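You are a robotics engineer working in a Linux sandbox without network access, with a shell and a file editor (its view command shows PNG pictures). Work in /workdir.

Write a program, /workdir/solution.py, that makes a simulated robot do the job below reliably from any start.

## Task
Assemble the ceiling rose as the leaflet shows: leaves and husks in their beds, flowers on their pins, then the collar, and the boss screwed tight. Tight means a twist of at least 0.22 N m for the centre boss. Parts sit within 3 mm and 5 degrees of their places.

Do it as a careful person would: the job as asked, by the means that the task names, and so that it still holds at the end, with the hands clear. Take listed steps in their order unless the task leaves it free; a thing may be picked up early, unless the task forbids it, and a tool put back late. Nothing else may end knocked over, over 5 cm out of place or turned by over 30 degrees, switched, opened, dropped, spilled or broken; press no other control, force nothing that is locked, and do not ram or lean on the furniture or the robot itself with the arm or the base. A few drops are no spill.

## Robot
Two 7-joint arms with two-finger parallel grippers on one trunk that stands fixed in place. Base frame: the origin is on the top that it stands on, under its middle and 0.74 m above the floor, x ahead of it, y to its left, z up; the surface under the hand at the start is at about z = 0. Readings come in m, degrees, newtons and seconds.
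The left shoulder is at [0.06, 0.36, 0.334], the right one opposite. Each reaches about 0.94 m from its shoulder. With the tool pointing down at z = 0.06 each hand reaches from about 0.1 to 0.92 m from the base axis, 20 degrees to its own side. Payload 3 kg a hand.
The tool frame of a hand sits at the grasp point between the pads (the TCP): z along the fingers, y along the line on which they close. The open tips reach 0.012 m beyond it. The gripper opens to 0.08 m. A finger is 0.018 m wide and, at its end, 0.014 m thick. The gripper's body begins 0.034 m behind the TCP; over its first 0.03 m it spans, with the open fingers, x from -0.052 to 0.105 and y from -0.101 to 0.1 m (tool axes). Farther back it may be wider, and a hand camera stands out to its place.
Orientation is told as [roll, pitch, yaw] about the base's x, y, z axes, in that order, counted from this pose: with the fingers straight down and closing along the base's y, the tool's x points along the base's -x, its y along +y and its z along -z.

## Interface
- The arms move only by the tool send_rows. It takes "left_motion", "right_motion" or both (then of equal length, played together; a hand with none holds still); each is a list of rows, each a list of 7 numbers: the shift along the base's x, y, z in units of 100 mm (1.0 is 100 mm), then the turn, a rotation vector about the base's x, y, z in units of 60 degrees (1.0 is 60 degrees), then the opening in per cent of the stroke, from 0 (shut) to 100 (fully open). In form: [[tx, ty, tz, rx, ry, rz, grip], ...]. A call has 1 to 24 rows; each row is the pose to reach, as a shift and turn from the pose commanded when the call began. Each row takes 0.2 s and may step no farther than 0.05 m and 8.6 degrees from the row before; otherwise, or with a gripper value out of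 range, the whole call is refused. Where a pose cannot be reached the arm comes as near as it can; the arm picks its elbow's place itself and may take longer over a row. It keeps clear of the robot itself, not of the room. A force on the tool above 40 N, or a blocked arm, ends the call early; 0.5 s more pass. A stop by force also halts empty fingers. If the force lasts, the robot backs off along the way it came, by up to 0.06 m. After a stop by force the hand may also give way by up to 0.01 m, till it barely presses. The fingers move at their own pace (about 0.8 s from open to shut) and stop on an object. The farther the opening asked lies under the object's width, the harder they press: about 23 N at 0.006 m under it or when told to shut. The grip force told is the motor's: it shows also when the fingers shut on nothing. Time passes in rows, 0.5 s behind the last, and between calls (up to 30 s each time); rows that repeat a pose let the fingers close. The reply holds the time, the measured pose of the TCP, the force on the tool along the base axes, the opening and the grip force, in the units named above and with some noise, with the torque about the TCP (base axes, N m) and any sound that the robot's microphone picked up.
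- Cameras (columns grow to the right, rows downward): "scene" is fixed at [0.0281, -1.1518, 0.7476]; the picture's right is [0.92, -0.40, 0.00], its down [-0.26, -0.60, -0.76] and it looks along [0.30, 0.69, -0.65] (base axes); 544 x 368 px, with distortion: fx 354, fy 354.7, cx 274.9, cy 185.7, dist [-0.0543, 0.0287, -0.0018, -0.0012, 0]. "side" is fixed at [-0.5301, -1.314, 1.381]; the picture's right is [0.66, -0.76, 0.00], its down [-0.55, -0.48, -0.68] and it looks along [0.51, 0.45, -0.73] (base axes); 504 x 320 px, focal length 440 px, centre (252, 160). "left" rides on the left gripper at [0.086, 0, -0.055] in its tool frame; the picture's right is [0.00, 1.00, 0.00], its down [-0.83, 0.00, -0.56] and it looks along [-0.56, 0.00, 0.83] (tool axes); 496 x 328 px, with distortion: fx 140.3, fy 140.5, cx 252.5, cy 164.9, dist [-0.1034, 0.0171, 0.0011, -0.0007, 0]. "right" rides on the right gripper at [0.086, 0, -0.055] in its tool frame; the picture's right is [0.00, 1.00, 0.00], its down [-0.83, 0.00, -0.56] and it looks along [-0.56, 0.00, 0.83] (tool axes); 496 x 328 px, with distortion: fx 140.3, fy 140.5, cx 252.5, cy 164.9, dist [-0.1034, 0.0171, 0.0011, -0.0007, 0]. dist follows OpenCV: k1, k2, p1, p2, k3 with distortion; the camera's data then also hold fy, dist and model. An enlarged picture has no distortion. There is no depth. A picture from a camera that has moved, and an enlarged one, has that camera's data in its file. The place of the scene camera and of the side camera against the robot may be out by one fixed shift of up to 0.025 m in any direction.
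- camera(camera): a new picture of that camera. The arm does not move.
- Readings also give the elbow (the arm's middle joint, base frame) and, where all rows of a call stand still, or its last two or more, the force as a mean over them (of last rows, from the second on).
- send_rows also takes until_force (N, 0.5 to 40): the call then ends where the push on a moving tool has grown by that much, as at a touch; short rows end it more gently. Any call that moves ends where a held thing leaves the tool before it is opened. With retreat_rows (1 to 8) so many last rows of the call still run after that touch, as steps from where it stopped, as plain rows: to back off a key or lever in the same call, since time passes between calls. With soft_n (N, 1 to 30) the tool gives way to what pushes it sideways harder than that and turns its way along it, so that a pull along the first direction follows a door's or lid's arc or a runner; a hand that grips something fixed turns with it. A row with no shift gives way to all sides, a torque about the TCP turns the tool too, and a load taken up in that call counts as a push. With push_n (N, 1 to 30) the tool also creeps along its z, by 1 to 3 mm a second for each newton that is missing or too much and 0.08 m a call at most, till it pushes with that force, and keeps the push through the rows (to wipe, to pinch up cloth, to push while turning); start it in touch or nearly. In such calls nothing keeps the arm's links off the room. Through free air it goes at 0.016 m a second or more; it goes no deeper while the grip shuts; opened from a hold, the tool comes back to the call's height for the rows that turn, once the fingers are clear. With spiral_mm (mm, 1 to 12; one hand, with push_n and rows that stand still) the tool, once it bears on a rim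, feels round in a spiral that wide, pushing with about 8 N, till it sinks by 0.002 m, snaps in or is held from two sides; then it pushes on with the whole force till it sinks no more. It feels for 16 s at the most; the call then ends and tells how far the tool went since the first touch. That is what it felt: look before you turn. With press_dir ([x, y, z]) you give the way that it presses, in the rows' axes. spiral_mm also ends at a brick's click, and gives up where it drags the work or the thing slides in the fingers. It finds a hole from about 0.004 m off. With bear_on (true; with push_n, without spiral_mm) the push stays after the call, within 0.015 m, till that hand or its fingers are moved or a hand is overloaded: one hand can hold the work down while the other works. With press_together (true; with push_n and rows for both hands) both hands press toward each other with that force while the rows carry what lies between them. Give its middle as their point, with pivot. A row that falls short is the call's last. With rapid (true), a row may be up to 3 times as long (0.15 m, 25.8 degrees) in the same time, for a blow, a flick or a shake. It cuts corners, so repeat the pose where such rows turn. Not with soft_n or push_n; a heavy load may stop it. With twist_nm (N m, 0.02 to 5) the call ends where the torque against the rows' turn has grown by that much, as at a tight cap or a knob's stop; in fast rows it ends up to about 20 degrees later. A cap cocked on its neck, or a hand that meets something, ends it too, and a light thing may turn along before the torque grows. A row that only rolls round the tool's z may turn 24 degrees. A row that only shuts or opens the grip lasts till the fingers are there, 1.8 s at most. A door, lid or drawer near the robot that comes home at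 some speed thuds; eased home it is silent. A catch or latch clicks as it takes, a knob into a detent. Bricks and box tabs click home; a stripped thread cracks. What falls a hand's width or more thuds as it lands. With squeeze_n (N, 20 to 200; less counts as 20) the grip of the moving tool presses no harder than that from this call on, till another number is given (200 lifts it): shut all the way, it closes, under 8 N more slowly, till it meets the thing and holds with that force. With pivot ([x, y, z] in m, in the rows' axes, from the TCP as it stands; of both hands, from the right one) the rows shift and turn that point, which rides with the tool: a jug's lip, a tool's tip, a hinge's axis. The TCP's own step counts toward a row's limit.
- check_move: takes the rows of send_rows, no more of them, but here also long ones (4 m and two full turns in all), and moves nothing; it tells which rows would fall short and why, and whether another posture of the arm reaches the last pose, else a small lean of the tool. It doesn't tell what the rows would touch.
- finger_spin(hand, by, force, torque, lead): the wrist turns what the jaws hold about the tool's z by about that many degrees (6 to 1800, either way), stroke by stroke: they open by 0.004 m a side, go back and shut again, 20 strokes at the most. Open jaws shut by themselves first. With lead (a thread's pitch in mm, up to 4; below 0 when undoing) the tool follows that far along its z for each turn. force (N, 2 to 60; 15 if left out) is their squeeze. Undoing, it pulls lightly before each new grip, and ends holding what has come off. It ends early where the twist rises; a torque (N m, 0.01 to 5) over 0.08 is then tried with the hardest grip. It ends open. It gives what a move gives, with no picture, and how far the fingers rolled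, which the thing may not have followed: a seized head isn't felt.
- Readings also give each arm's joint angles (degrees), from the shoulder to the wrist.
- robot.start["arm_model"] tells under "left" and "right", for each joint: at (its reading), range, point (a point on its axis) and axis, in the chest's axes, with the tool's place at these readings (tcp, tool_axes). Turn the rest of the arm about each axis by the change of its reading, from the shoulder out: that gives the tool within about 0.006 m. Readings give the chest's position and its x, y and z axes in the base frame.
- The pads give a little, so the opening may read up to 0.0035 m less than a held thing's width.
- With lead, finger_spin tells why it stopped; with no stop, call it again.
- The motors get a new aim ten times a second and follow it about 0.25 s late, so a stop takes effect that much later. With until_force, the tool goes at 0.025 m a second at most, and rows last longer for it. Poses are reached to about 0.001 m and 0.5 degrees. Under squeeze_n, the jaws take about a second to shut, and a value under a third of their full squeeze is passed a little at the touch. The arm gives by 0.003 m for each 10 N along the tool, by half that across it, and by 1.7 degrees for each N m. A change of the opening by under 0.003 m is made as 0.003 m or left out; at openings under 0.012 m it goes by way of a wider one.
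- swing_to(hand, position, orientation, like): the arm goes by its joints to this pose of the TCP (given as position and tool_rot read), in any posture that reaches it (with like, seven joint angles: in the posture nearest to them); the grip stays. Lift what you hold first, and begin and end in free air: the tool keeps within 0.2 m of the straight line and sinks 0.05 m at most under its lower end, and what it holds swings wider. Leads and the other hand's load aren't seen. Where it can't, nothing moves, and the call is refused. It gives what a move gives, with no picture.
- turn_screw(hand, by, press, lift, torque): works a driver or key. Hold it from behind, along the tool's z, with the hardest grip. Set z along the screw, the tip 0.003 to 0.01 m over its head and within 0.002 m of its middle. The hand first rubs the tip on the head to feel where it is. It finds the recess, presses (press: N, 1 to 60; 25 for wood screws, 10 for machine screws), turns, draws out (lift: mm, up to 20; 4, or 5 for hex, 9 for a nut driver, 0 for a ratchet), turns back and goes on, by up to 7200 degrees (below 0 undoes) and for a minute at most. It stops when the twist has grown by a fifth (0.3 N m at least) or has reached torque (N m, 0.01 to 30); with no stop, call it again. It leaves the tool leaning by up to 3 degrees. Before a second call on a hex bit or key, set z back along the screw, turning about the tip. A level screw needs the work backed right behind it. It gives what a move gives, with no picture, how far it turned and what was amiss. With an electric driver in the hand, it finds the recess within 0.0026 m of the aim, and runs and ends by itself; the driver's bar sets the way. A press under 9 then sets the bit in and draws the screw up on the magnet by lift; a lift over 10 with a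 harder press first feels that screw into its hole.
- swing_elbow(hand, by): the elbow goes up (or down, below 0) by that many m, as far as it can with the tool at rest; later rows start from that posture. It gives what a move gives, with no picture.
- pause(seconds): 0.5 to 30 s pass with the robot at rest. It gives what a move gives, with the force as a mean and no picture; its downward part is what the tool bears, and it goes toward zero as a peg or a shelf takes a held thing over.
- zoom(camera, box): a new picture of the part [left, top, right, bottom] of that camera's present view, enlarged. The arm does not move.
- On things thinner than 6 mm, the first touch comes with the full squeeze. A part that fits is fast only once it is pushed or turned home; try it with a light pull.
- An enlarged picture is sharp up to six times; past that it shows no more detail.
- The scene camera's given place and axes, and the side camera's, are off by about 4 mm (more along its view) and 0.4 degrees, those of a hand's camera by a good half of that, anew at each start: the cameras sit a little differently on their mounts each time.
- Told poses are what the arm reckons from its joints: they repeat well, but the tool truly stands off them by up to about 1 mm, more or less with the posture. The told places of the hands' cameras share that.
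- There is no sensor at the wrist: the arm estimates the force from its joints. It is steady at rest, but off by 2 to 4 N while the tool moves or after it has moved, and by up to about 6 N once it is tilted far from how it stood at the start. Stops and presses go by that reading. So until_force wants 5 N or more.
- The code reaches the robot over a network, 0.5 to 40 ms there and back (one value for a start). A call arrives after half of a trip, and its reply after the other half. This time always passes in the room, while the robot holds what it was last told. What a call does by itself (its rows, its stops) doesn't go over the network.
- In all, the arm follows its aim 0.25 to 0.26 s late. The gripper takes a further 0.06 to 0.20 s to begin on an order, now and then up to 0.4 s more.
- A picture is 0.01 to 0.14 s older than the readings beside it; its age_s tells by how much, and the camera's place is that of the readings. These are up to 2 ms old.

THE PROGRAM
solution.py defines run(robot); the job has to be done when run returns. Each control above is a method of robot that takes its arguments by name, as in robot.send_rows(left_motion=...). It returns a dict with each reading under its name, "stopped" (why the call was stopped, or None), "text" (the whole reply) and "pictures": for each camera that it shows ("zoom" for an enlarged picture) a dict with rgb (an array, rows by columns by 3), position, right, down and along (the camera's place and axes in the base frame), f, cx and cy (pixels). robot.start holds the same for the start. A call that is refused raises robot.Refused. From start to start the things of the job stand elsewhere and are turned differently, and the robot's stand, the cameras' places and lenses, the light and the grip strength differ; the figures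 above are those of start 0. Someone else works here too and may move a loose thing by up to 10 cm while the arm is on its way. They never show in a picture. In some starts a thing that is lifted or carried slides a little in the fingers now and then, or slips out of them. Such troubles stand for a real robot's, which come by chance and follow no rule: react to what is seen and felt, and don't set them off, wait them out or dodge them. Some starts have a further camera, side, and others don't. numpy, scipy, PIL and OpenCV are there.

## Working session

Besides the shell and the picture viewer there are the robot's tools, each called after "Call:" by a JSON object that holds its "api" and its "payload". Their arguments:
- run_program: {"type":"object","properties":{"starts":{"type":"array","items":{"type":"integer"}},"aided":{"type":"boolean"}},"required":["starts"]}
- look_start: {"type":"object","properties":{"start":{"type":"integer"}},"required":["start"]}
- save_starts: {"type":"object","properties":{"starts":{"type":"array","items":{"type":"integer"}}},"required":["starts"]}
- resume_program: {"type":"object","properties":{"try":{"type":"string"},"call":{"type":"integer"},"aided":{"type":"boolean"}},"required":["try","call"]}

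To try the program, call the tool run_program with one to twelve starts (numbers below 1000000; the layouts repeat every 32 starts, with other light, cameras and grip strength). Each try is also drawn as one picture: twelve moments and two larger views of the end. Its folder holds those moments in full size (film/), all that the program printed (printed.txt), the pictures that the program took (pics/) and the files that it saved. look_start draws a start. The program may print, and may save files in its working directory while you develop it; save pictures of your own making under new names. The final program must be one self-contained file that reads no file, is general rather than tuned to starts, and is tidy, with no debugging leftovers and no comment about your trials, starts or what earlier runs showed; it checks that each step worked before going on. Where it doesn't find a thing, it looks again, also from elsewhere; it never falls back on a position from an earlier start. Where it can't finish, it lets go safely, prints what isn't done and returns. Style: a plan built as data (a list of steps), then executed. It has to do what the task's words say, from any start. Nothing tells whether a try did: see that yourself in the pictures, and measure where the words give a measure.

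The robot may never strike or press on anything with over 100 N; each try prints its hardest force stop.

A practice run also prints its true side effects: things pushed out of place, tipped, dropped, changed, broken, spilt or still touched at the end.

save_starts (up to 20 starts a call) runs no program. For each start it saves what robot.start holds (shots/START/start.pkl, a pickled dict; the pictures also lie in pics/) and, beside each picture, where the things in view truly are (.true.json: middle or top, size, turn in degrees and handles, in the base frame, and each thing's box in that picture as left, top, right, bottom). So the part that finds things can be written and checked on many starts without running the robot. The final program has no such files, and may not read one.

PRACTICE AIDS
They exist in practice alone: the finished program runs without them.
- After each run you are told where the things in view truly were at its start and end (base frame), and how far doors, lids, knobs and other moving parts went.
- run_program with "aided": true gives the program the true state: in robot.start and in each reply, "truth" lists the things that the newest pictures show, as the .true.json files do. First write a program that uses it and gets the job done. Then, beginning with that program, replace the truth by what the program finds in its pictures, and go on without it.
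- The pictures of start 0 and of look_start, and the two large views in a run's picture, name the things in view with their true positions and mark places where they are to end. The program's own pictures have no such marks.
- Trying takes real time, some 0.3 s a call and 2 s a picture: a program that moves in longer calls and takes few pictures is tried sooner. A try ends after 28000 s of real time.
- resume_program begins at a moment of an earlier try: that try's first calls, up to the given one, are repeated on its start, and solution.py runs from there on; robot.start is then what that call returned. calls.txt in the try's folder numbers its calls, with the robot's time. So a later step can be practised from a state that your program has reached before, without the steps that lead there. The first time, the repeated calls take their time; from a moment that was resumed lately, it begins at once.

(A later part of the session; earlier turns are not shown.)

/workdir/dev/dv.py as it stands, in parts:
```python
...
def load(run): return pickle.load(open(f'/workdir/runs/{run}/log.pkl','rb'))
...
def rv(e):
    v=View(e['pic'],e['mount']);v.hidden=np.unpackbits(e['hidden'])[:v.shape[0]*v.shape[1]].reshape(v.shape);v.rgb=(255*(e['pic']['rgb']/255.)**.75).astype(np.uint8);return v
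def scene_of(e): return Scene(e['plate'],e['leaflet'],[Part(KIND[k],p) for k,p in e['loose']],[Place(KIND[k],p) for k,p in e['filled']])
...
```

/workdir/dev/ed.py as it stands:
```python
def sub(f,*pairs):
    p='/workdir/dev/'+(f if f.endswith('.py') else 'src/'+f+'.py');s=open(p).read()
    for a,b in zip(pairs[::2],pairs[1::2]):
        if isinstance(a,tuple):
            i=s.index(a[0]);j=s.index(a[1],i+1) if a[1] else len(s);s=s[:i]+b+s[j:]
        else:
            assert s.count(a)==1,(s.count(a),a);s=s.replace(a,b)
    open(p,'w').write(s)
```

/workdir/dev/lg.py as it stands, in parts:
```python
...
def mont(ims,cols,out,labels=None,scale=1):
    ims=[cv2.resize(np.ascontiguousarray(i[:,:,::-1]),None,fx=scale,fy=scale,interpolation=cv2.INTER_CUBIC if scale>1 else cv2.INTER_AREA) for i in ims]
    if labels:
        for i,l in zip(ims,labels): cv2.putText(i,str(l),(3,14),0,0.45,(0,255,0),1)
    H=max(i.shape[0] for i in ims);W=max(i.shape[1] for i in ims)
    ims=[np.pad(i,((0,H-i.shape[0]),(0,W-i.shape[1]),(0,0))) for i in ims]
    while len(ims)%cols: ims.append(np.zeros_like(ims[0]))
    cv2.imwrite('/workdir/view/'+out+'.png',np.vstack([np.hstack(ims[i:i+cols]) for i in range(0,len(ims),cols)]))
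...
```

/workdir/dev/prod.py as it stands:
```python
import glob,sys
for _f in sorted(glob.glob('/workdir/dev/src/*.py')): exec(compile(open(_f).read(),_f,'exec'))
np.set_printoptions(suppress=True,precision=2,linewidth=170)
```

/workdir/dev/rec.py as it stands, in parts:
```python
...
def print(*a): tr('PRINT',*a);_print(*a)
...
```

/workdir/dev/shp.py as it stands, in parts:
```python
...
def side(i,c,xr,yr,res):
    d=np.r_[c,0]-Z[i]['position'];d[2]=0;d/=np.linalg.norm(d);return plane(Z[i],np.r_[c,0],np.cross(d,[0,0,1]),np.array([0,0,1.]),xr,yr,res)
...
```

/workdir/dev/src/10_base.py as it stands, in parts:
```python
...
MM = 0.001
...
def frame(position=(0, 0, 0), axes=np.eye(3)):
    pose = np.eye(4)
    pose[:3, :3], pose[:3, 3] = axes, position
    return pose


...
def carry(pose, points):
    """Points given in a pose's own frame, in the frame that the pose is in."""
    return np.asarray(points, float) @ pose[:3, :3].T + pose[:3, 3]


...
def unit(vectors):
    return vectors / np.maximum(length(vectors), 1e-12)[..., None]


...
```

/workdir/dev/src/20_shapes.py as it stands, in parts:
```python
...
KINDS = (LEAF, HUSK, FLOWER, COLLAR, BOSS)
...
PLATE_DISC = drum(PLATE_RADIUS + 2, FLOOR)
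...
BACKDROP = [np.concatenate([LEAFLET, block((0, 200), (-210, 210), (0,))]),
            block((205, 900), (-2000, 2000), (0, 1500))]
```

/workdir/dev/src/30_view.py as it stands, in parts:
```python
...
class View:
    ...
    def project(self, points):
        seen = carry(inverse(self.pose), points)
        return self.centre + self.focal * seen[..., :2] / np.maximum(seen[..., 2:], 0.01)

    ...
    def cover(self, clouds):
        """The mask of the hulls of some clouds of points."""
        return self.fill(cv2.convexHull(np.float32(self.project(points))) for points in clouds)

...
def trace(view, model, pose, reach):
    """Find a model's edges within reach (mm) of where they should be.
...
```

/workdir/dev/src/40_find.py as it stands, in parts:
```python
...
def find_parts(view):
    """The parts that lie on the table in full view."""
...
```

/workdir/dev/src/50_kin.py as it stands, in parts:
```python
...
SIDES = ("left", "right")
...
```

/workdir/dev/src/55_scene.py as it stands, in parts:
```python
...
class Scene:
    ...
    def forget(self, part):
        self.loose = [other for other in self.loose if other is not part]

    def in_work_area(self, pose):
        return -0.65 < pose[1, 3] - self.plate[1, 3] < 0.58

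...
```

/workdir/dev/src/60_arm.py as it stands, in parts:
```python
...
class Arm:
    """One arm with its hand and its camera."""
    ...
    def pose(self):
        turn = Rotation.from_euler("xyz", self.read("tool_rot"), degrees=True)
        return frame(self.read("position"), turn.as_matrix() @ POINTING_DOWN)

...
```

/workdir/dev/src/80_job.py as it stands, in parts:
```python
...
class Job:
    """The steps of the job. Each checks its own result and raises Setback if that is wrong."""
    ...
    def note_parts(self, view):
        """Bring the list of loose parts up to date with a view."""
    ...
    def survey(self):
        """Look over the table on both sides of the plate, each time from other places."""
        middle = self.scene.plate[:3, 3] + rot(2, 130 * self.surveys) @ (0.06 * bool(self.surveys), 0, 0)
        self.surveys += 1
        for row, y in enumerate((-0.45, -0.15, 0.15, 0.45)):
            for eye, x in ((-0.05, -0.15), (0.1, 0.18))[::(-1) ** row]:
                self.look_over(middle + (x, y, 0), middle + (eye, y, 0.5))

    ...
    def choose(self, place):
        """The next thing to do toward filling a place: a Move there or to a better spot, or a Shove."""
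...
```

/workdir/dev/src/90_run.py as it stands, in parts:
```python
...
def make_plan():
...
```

Call:
{"api": "run_program", "payload": {"starts": [1,3,7,15,16,31], "aided": true}}

```text
start 1: the program ran to its end; ended at 110 s after 75 calls; force stops 0; side effects: none; picture: runs/014_start1/film.png
truly, at the start (base frame, m): rose backplate middle [0.333, -0.406, 0.041], turned -89.0 degrees; long plaster leaf middle [0.209, -0.009, 0.01], turned -63.0 degrees; small plaster husk middle [0.086, -0.526, 0.011], turned 42.0 degrees; plaster flower middle [0.37, -0.645, 0.008], turned 30.0 degrees; long plaster leaf middle [0.316, -0.166, 0.01], turned -27.0 degrees; small plaster husk middle [0.27, -0.714, 0.011], turned -35.0 degrees; plaster flower middle [0.329, -0.891, 0.008], turned 89.0 degrees; long plaster leaf middle [0.421, 0.016, 0.01], turned -153.0 degrees; small plaster husk middle [0.187, -0.774, 0.011], turned 123.0 degrees; plaster flower middle [0.151, -0.696, 0.008], turned -175.0 degrees; long plaster leaf middle [0.452, -0.189, 0.01], turned 0.0 degrees; small plaster husk middle [0.559, -0.616, 0.011], turned -12.0 degrees; plaster flower middle [0.568, -0.705, 0.008], turned -19.0 degrees; long plaster leaf middle [0.445, -0.13, 0.01], turned 0.0 degrees; small plaster husk middle [0.471, -0.914, 0.011], turned 131.0 degrees; plaster flower middle [0.333, -0.733, 0.008], turned -143.0 degrees
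truly, at the end (base frame, m): rose backplate middle [0.333, -0.406, 0.041], turned -89.0 degrees; long plaster leaf middle [0.209, -0.009, 0.01], turned -63.0 degrees; small plaster husk middle [0.086, -0.526, 0.011], turned 42.0 degrees; plaster flower middle [0.37, -0.645, 0.008], turned 30.0 degrees; long plaster leaf middle [0.316, -0.166, 0.01], turned -27.0 degrees; small plaster husk middle [0.27, -0.714, 0.011], turned -35.0 degrees; plaster flower middle [0.329, -0.891, 0.008], turned 89.0 degrees; long plaster leaf middle [0.421, 0.016, 0.01], turned -153.0 degrees; small plaster husk middle [0.187, -0.774, 0.011], turned 123.0 degrees; plaster flower middle [0.151, -0.696, 0.008], turned -175.0 degrees; long plaster leaf middle [0.452, -0.189, 0.01], turned 0.0 degrees; small plaster husk middle [0.559, -0.616, 0.011], turned -12.0 degrees; plaster flower middle [0.568, -0.705, 0.008], turned -19.0 degrees; long plaster leaf middle [0.445, -0.13, 0.01], turned 0.0 degrees; small plaster husk middle [0.471, -0.914, 0.011], turned 131.0 degrees; plaster flower middle [0.333, -0.733, 0.008], turned -143.0 degrees

start 3: the program ran to its end; ended at 113 s after 76 calls; force stops 0; side effects: none; picture: runs/014_start3/film.png
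truly, at the start (base frame, m): rose backplate middle [0.331, 0.051, 0.041], turned -177.0 degrees; long plaster leaf middle [0.246, 0.364, 0.01], turned -150.0 degrees; small plaster husk middle [0.195, -0.239, 0.011], turned -164.0 degrees; plaster flower middle [0.365, -0.149, 0.008], turned -172.0 degrees; long plaster leaf middle [0.448, 0.551, 0.01], turned -172.0 degrees; small plaster husk middle [0.667, -0.246, 0.011], turned -146.0 degrees; plaster flower middle [0.087, -0.235, 0.008], turned -78.0 degrees; long plaster leaf middle [0.199, 0.488, 0.01], turned -35.0 degrees; small plaster husk middle [0.175, -0.168, 0.011], turned 64.0 degrees; plaster flower middle [0.296, -0.183, 0.008], turned -177.0 degrees; long plaster leaf middle [0.409, 0.282, 0.01], turned -8.0 degrees; small plaster husk middle [0.584, -0.267, 0.011], turned -120.0 degrees; plaster flower middle [0.572, -0.153, 0.008], turned -110.0 degrees; long plaster leaf middle [0.39, 0.374, 0.01], turned 180.0 degrees; small plaster husk middle [0.49, -0.154, 0.011], turned 107.0 degrees; plaster flower middle [0.174, -0.313, 0.008], turned 71.0 degrees
truly, at the end (base frame, m): rose backplate middle [0.331, 0.051, 0.041], turned -177.0 degrees; long plaster leaf middle [0.246, 0.364, 0.01], turned -150.0 degrees; small plaster husk middle [0.195, -0.239, 0.011], turned -164.0 degrees; plaster flower middle [0.365, -0.149, 0.008], turned -172.0 degrees; long plaster leaf middle [0.448, 0.551, 0.01], turned -172.0 degrees; small plaster husk middle [0.667, -0.246, 0.011], turned -146.0 degrees; plaster flower middle [0.087, -0.235, 0.008], turned -78.0 degrees; long plaster leaf middle [0.199, 0.488, 0.01], turned -35.0 degrees; small plaster husk middle [0.175, -0.168, 0.011], turned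 64.0 degrees; plaster flower middle [0.296, -0.183, 0.008], turned -177.0 degrees; long plaster leaf middle [0.409, 0.282, 0.01], turned -8.0 degrees; small plaster husk middle [0.584, -0.267, 0.011], turned -120.0 degrees; plaster flower middle [0.572, -0.153, 0.008], turned -110.0 degrees; long plaster leaf middle [0.39, 0.374, 0.01], turned 180.0 degrees; small plaster husk middle [0.49, -0.154, 0.011], turned 107.0 degrees; plaster flower middle [0.174, -0.313, 0.008], turned 71.0 degrees

start 7: the program ran to its end; ended at 111 s after 75 calls; force stops 0; side effects: none; picture: runs/014_start7/film.png
truly, at the start (base frame, m): rose backplate middle [0.332, -0.335, 0.041], turned -90.0 degrees; long plaster leaf middle [0.305, -0.127, 0.01], turned 171.0 degrees; small plaster husk middle [0.308, -0.867, 0.011], turned 18.0 degrees; plaster flower middle [0.277, -0.775, 0.008], turned 84.0 degrees; long plaster leaf middle [0.21, -0.054, 0.01], turned -3.0 degrees; small plaster husk middle [0.343, -0.792, 0.011], turned -178.0 degrees; plaster flower middle [0.441, -0.725, 0.008], turned 40.0 degrees; long plaster leaf middle [0.446, 0.12, 0.01], turned -108.0 degrees; small plaster husk middle [0.674, -0.616, 0.011], turned 28.0 degrees; plaster flower middle [0.245, -0.555, 0.008], turned -133.0 degrees; long plaster leaf middle [0.408, -0.028, 0.01], turned 31.0 degrees; small plaster husk middle [0.449, -0.529, 0.011], turned 108.0 degrees; plaster flower middle [0.435, -0.601, 0.008], turned 66.0 degrees; long plaster leaf middle [0.237, 0.086, 0.01], turned -153.0 degrees; small plaster husk middle [0.598, -0.699, 0.011], turned -16.0 degrees; plaster flower middle [0.268, -0.636, 0.008], turned -99.0 degrees
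truly, at the end (base frame, m): rose backplate middle [0.332, -0.335, 0.041], turned -90.0 degrees; long plaster leaf middle [0.305, -0.127, 0.01], turned 171.0 degrees; small plaster husk middle [0.308, -0.867, 0.011], turned 18.0 degrees; plaster flower middle [0.277, -0.775, 0.008], turned 84.0 degrees; long plaster leaf middle [0.21, -0.054, 0.01], turned -3.0 degrees; small plaster husk middle [0.343, -0.792, 0.011], turned -178.0 degrees; plaster flower middle [0.441, -0.725, 0.008], turned 40.0 degrees; long plaster leaf middle [0.446, 0.12, 0.01], turned -108.0 degrees; small plaster husk middle [0.674, -0.616, 0.011], turned 28.0 degrees; plaster flower middle [0.245, -0.555, 0.008], turned -133.0 degrees; long plaster leaf middle [0.408, -0.028, 0.01], turned 31.0 degrees; small plaster husk middle [0.449, -0.529, 0.011], turned 108.0 degrees; plaster flower middle [0.435, -0.601, 0.008], turned 66.0 degrees; long plaster leaf middle [0.237, 0.086, 0.01], turned -153.0 degrees; small plaster husk middle [0.598, -0.699, 0.011], turned -16.0 degrees; plaster flower middle [0.268, -0.636, 0.008], turned -99.0 degrees

start 15: the program ran to its end; ended at 100 s after 76 calls; force stops 0; side effects: none; picture: runs/014_start15/film.png
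truly, at the start (base frame, m): rose backplate middle [0.295, 0.188, 0.041], turned 179.0 degrees; long plaster leaf middle [0.353, 0.476, 0.01], turned 87.0 degrees; small plaster husk middle [0.525, -0.127, 0.011], turned 57.0 degrees; plaster flower middle [0.23, -0.027, 0.008], turned -71.0 degrees; long plaster leaf middle [0.241, 0.602, 0.01], turned 6.0 degrees; small plaster husk middle [0.544, -0.037, 0.011], turned -59.0 degrees; plaster flower middle [0.416, -0.329, 0.008], turned -136.0 degrees; long plaster leaf middle [0.179, 0.46, 0.01], turned 74.0 degrees; small plaster husk middle [0.287, -0.257, 0.011], turned -16.0 degrees; plaster flower middle [0.103, -0.169, 0.008], turned -8.0 degrees; long plaster leaf middle [0.446, 0.385, 0.01], turned -2.0 degrees; small plaster husk middle [0.418, -0.136, 0.011], turned 128.0 degrees; plaster flower middle [0.203, -0.139, 0.008], turned -143.0 degrees; long plaster leaf middle [0.442, 0.444, 0.01], turned 1.0 degrees; small plaster husk middle [0.3, -0.321, 0.011], turned -141.0 degrees; plaster flower middle [0.351, -0.111, 0.008], turned 63.0 degrees
truly, at the end (base frame, m): rose backplate middle [0.295, 0.188, 0.041], turned 179.0 degrees; long plaster leaf middle [0.353, 0.476, 0.01], turned 87.0 degrees; small plaster husk middle [0.525, -0.127, 0.011], turned 57.0 degrees; plaster flower middle [0.23, -0.027, 0.008], turned -71.0 degrees; long plaster leaf middle [0.241, 0.602, 0.01], turned 6.0 degrees; small plaster husk middle [0.544, -0.037, 0.011], turned -59.0 degrees; plaster flower middle [0.416, -0.329, 0.008], turned -136.0 degrees; long plaster leaf middle [0.179, 0.46, 0.01], turned 74.0 degrees; small plaster husk middle [0.287, -0.257, 0.011], turned -16.0 degrees; plaster flower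 middle [0.103, -0.169, 0.008], turned -8.0 degrees; long plaster leaf middle [0.446, 0.385, 0.01], turned -2.0 degrees; small plaster husk middle [0.418, -0.136, 0.011], turned 128.0 degrees; plaster flower middle [0.203, -0.139, 0.008], turned -143.0 degrees; long plaster leaf middle [0.442, 0.444, 0.01], turned 1.0 degrees; small plaster husk middle [0.3, -0.321, 0.011], turned -141.0 degrees; plaster flower middle [0.351, -0.111, 0.008], turned 63.0 degrees

start 16: the program ran to its end; ended at 105 s after 76 calls; force stops 0; side effects: none; picture: runs/014_start16/film.png
truly, at the start (base frame, m): rose backplate middle [0.322, -0.225, 0.041], turned -89.0 degrees; long plaster leaf middle [0.332, 0.256, 0.01], turned 20.0 degrees; small plaster husk middle [0.443, -0.453, 0.011], turned -180.0 degrees; plaster flower middle [0.299, -0.442, 0.008], turned 60.0 degrees; long plaster leaf middle [0.162, 0.011, 0.01], turned 4.0 degrees; small plaster husk middle [0.154, -0.543, 0.011], turned -97.0 degrees; plaster flower middle [0.369, -0.465, 0.008], turned 28.0 degrees; long plaster leaf middle [0.174, 0.079, 0.01], turned 13.0 degrees; small plaster husk middle [0.515, -0.705, 0.011], turned 92.0 degrees; plaster flower middle [0.55, -0.588, 0.008], turned 78.0 degrees; long plaster leaf middle [0.302, 0.078, 0.01], turned 57.0 degrees; small plaster husk middle [0.458, -0.561, 0.011], turned 63.0 degrees; plaster flower middle [0.293, -0.722, 0.008], turned 179.0 degrees; long plaster leaf middle [0.441, 0.01, 0.01], turned 137.0 degrees; small plaster husk middle [0.655, -0.479, 0.011], turned -173.0 degrees; plaster flower middle [0.059, -0.527, 0.008], turned -36.0 degrees
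truly, at the end (base frame, m): rose backplate middle [0.322, -0.225, 0.041], turned -89.0 degrees; long plaster leaf middle [0.332, 0.256, 0.01], turned 20.0 degrees; small plaster husk middle [0.443, -0.453, 0.011], turned -180.0 degrees; plaster flower middle [0.299, -0.442, 0.008], turned 60.0 degrees; long plaster leaf middle [0.162, 0.011, 0.01], turned 4.0 degrees; small plaster husk middle [0.154, -0.543, 0.011], turned -97.0 degrees; plaster flower middle [0.369, -0.465, 0.008], turned 28.0 degrees; long plaster leaf middle [0.174, 0.079, 0.01], turned 13.0 degrees; small plaster husk middle [0.515, -0.705, 0.011], turned 92.0 degrees; plaster flower middle [0.55, -0.588, 0.008], turned 78.0 degrees; long plaster leaf middle [0.302, 0.078, 0.01], turned 57.0 degrees; small plaster husk middle [0.458, -0.561, 0.011], turned 63.0 degrees; plaster flower middle [0.293, -0.722, 0.008], turned 179.0 degrees; long plaster leaf middle [0.441, 0.01, 0.01], turned 137.0 degrees; small plaster husk middle [0.655, -0.479, 0.011], turned -173.0 degrees; plaster flower middle [0.059, -0.527, 0.008], turned -36.0 degrees

start 31: the program ran to its end; ended at 106 s after 75 calls; force stops 0; side effects: none; picture: runs/014_start31/film.png
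truly, at the start (base frame, m): rose backplate middle [0.334, 0.165, 0.041], turned -87.0 degrees; long plaster leaf middle [0.337, 0.39, 0.01], turned 21.0 degrees; small plaster husk middle [0.294, -0.158, 0.011], turned -70.0 degrees; plaster flower middle [0.403, -0.049, 0.008], turned -125.0 degrees; long plaster leaf middle [0.376, 0.496, 0.01], turned 10.0 degrees; small plaster husk middle [0.64, -0.072, 0.011], turned -42.0 degrees; plaster flower middle [0.267, -0.274, 0.008], turned 146.0 degrees; long plaster leaf middle [0.172, 0.501, 0.01], turned 169.0 degrees; small plaster husk middle [0.473, -0.035, 0.011], turned 97.0 degrees; plaster flower middle [0.389, -0.128, 0.008], turned 5.0 degrees; long plaster leaf middle [0.408, 0.597, 0.01], turned -89.0 degrees; small plaster husk middle [0.609, -0.137, 0.011], turned 163.0 degrees; plaster flower middle [0.346, -0.055, 0.008], turned -95.0 degrees; long plaster leaf middle [0.561, 0.456, 0.01], turned 164.0 degrees; small plaster husk middle [0.563, -0.26, 0.011], turned -151.0 degrees; plaster flower middle [0.284, -0.039, 0.008], turned -64.0 degrees
truly, at the end (base frame, m): rose backplate middle [0.334, 0.165, 0.041], turned -87.0 degrees; long plaster leaf middle [0.337, 0.39, 0.01], turned 21.0 degrees; small plaster husk middle [0.294, -0.158, 0.011], turned -70.0 degrees; plaster flower middle [0.403, -0.049, 0.008], turned -125.0 degrees; long plaster leaf middle [0.376, 0.496, 0.01], turned 10.0 degrees; small plaster husk middle [0.64, -0.072, 0.011], turned -42.0 degrees; plaster flower middle [0.267, -0.274, 0.008], turned 146.0 degrees; long plaster leaf middle [0.172, 0.501, 0.01], turned 169.0 degrees; small plaster husk middle [0.473, -0.035, 0.011], turned 97.0 degrees; plaster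 flower middle [0.389, -0.128, 0.008], turned 5.0 degrees; long plaster leaf middle [0.408, 0.597, 0.01], turned -89.0 degrees; small plaster husk middle [0.609, -0.137, 0.011], turned 163.0 degrees; plaster flower middle [0.346, -0.055, 0.008], turned -95.0 degrees; long plaster leaf middle [0.561, 0.456, 0.01], turned 164.0 degrees; small plaster husk middle [0.563, -0.26, 0.011], turned -151.0 degrees; plaster flower middle [0.284, -0.039, 0.008], turned -64.0 degrees
```

```bash
cd /workdir/runs; ls; for d in $(ls | tail -6); do echo $d; cat $d/trace.txt | cut -c1-200 | head -20; done
```

```text
003_start0
005_start26
006_start29
007_start29
008_start0
008_start8
009_start27
010_start27
011_start27
012_start27
013_start29
014_start1
014_start15
014_start16
014_start3
014_start31
014_start7
014_start1
45s #30 mount left [-0.31, -0.11, 2.71, -0.17, 0.17, -0.21] [ 333.7 -406.8] -28.57
81s #50 mount right [0.35, 1.58, -0.29, 0.01, 0.11, 0.02] [ 332.9 -406.7] -28.55
110s #75 survey [7, 6, 6, 1, 1]
110s #75 cpu 13
014_start15
43s #31 mount left [-0.45, -1.36, 0.59, 0.05, -0.07, -0.07] [295.1 186.6] -1.0
72s #51 mount right [-0.57, -2.67, 1.13, -0.28, -0.34, 0.02] [294.7 188. ] -0.95
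100s #76 survey [6, 6, 6, 1, 1]
100s #76 cpu 13
014_start16
42s #32 mount left [-0.17, -2.28, -2.78, -0.2, -0.17, -0.29] [ 321.8 -225.7] -28.52
75s #51 mount right [1.22, 0.85, 1.56, -0.13, -0.03, 0.13] [ 322.3 -225. ] -28.66
105s #76 survey [6, 6, 6, 1, 1]
105s #76 cpu 14
014_start3
49s #32 mount left [0.01, 1.52, 1.82, 0.03, -0.15, -0.0] [330.2  50.7] 3.11
81s #51 mount right [3.17, 0.09, 2.4, -0.1, -0.17, 0.23] [331.6  50.7] 3.06
112s #76 survey [6, 6, 6, 1, 1]
112s #76 cpu 13
014_start31
47s #31 mount left [2.75, 1.82, 4.31, 0.17, -0.07, 0.16] [333.8 164.1] -26.77
77s #50 mount right [-0.69, 1.19, 5.43, -0.05, -0.03, 0.32] [334.5 164.6] -26.96
106s #75 survey [6, 6, 6, 1, 1]
106s #75 cpu 13
014_start7
45s #31 mount left [1.47, -2.49, 0.51, -0.04, -0.1, 0.04] [ 330.8 -334.8] 29.93
78s #50 mount right [-1.38, -0.77, 4.78, -0.15, 0.18, -0.0] [ 332.  -335.2] 29.94
111s #75 survey [6, 6, 7, 1, 0]
111s #75 cpu 12
```

```bash
cd /workdir/dev; export OMP_NUM_THREADS=1; cat > t4.py <<'E'
from dv import *
ims=[];lab=[]
for run in sys.argv[1:]:
    L=load(run)
    for i,e in enumerate(L):
        if 'look_over' not in e['tag']: continue
        v=rv(e);sc=scene_of(e);v.hidden|=v.cover([carry(sc.plate,PLATE_DISC),carry(sc.leaflet,BACKDROP[0])])
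        for p in find_parts(v):
            if not sc.in_work_area(p.pose): continue
            s=trace(v,partial(part_edges,p.kind),p.pose,.8)[2]
            cv2.putText(v.rgb,f'{p.kind.name[0]}{s:.2f}',tuple((v.project(p.pose[:3,3])+(8,-8)).astype(int)),0,.4,(0,255,255))
        ims.append(v.rgb);lab.append(f'{run}:{i}')
mont(ims,3,'a',lab)
E
python t4.py 014_start1
```

```text
(no output)
```

View /workdir/view/a.png

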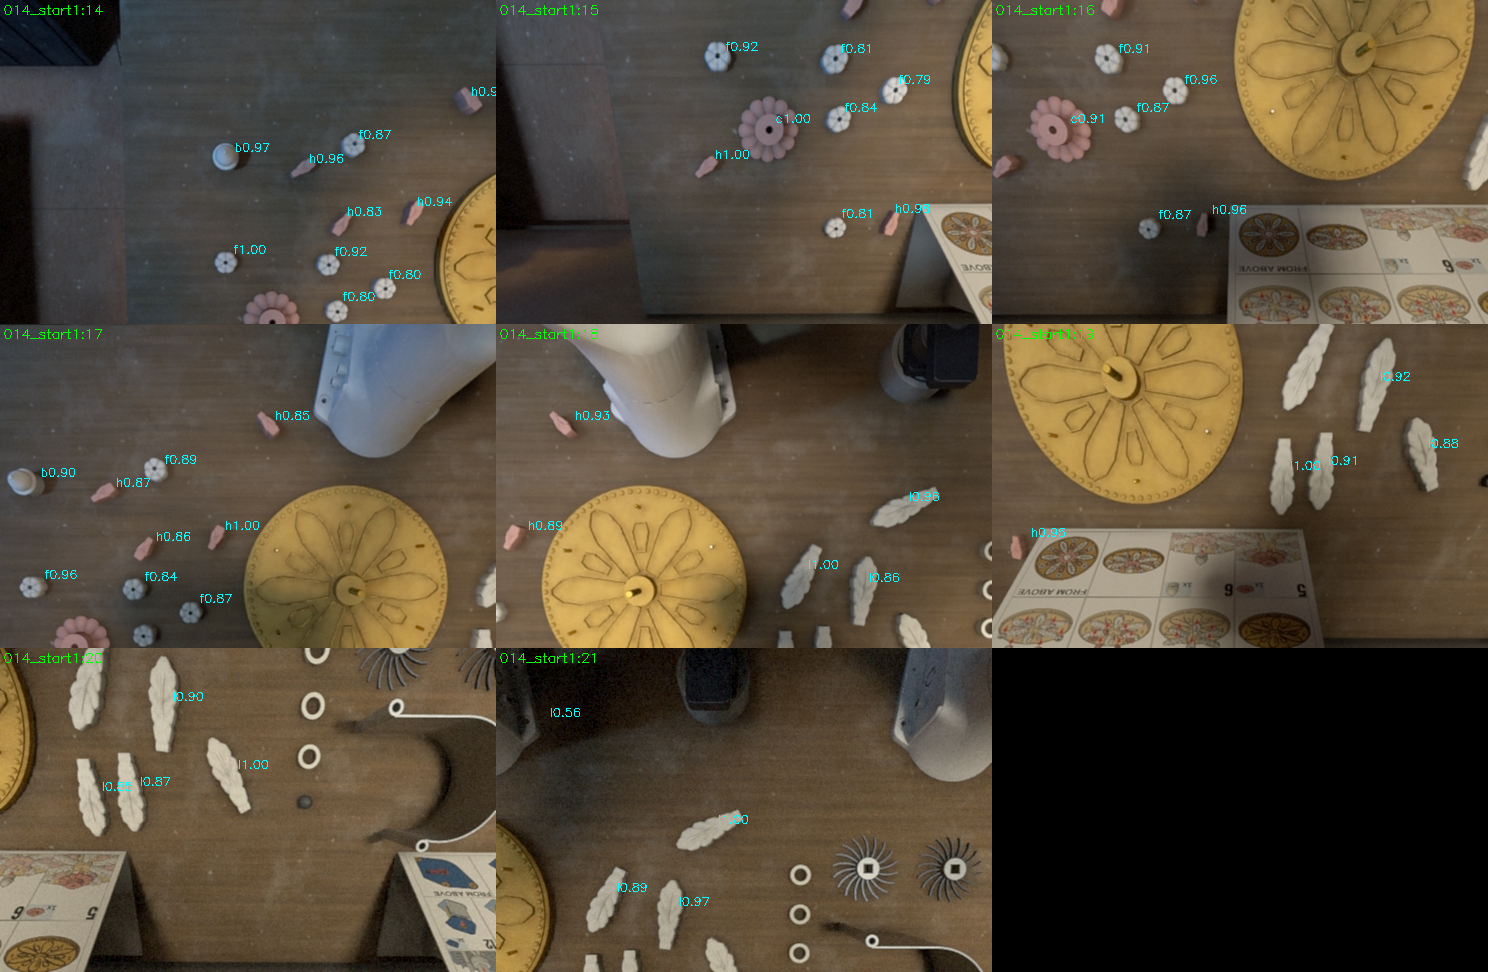

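```bash
cd /workdir/dev; export OMP_NUM_THREADS=1; python t4.py 014_start7
```

```text
(no output)
```

View /workdir/view/a.png

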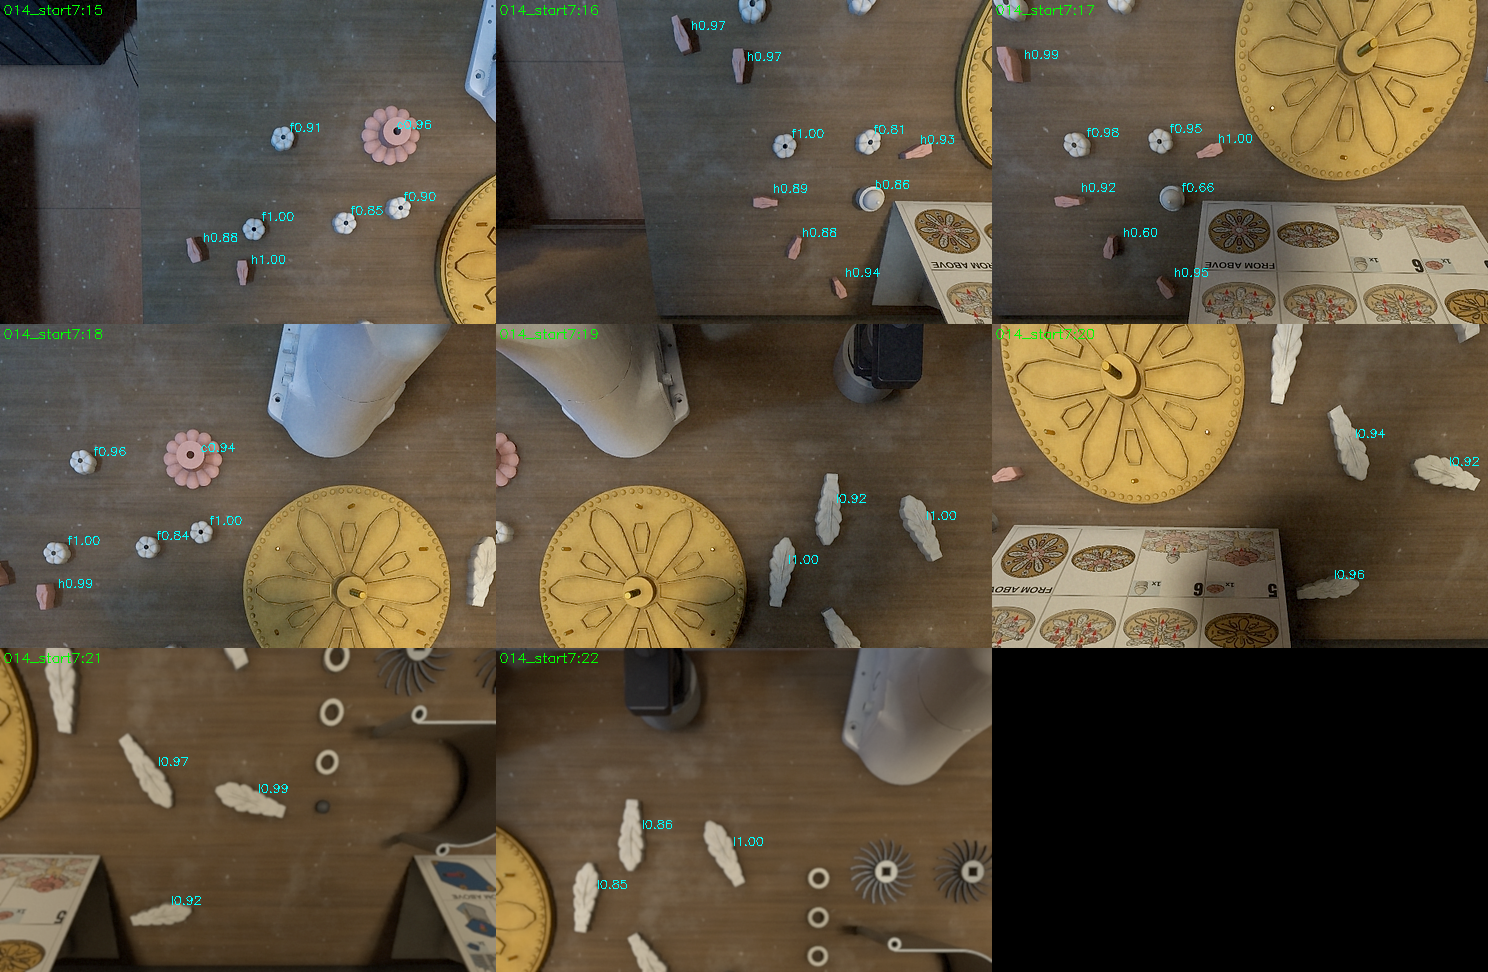

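```bash
cd /workdir/dev; export OMP_NUM_THREADS=1; python - <<'E'
from ed import sub
sub('40_find','best, best_share = None, 0.55','best, best_share = None, 0.7')
E
cat > plantest.py <<'E'
import os,time
from dv import *
def places(): return [s.details[0] for s in make_plan() if s.action is Job.fit_part]
def real(run):
    f=f'/workdir/runs/{run}/scene.pkl'
    if not os.path.exists(f):
        L=[e for e in load(run) if 'look_over' in e['tag']][:8];job=Job.__new__(Job);job.scene=sc=scene_of(L[0])
        for e in L: job.note_parts(rv(e))
        pickle.dump(dict(plate=sc.plate,leaflet=sc.leaflet,loose=[(p.kind.name,p.pose) for p in sc.loose],filled=[]),open(f,'wb'))
    return scene_of(pickle.load(open(f,'rb')))
pitch=lambda p:f'{np.degrees(np.arcsin(p[2,0])):.0f}'
def mkjob(sc):
    job=Job.__new__(Job);job.scene=sc;job.arms=[Arm(None,s,{}) for s in SIDES];job.mishaps=[];job.survey=lambda:0;return job
def simulate(sc):
    out=[];job=mkjob(sc)
    for pl in places():
        for _ in range(6):
            t=time.time()
            try: m=job.choose(pl)
            except Setback:
                ps=[p for p in sc.loose if p.kind is pl.kind];out+=['NO '+pl.kind.name+str([(p.pose[:2,3]/MM).astype(int) for p in ps])];ps and sc.forget(ps[0]);break
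            p=m.part;at=f'{p.kind.name[0]}{(p.pose[:2,3]/MM).astype(int)}{m.arm.side[0]}';t=f'({time.time()-t:.0f}s)'
            if isinstance(m,Shove):
                p.pose=frame(m.shift-unit(m.shift)*4*MM)@p.pose;out+=[f"S{at}{pitch(m.start.way[-1])}{(m.shift[:2]/MM).astype(int)}:{m.start.cost:.0f}"+t]
            elif m.goal[2,3]<MM: p.pose=m.goal;out+=[f"R{at}{pitch(m.grasp.pose)}:{m.cost:.0f}"+t]
            else:
                sc.forget(p);out+=[f"{at}{pitch(m.grasp.pose)}:{m.cost:.0f}"+t]*int(m.cost>12);break
        sc.filled.append(pl)
    return ' '.join(out)
if __name__=='__main__':
  for s in sys.argv[1:]:
    t=time.time();sc=real(s);print(s,[sum(p.kind is k for p in sc.loose) for k in KINDS],((sc.leaflet-sc.plate)[:2,3]/MM).round(),simulate(sc),f'{time.time()-t:.0f}s',flush=True)
E
(python plantest.py 014_start1 014_start3 014_start7 & python plantest.py 014_start15 014_start16 014_start31; wait)
```

```text
014_start15 [6, 6, 6, 1, 1] [226.  45.]  16s
014_start1 [6, 6, 6, 1, 1] [194.  44.] h[ 470 -914]r42:15(9s) 31s
014_start16 [6, 6, 6, 1, 1] [202.   9.] h[ 299 -662]r42:13(1s) NO husk[array([ 653, -480])] 35s
014_start3 [6, 6, 6, 1, 1] [182.  77.] l[243 363]l30:14(0s) f[  87 -234]l-20:14(6s) 24s
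014_start31 [6, 6, 6, 1, 1] [188.  15.] l[559 456]l-10:12(1s) Rl[171 500]l52:9(1s) h[472 -35]l42:12(1s) Sh[637 -72]l60[ 20 -12]:5(14s) Rh[654 -82]l60:18(1s) 42s
014_start7 [6, 6, 6, 1, 1] [189.   0.] h[ 340 -792]r42:13(1s) Rh[ 521 -750]r0:10(4s) NO husk[array([ 670, -615])] 40s
```

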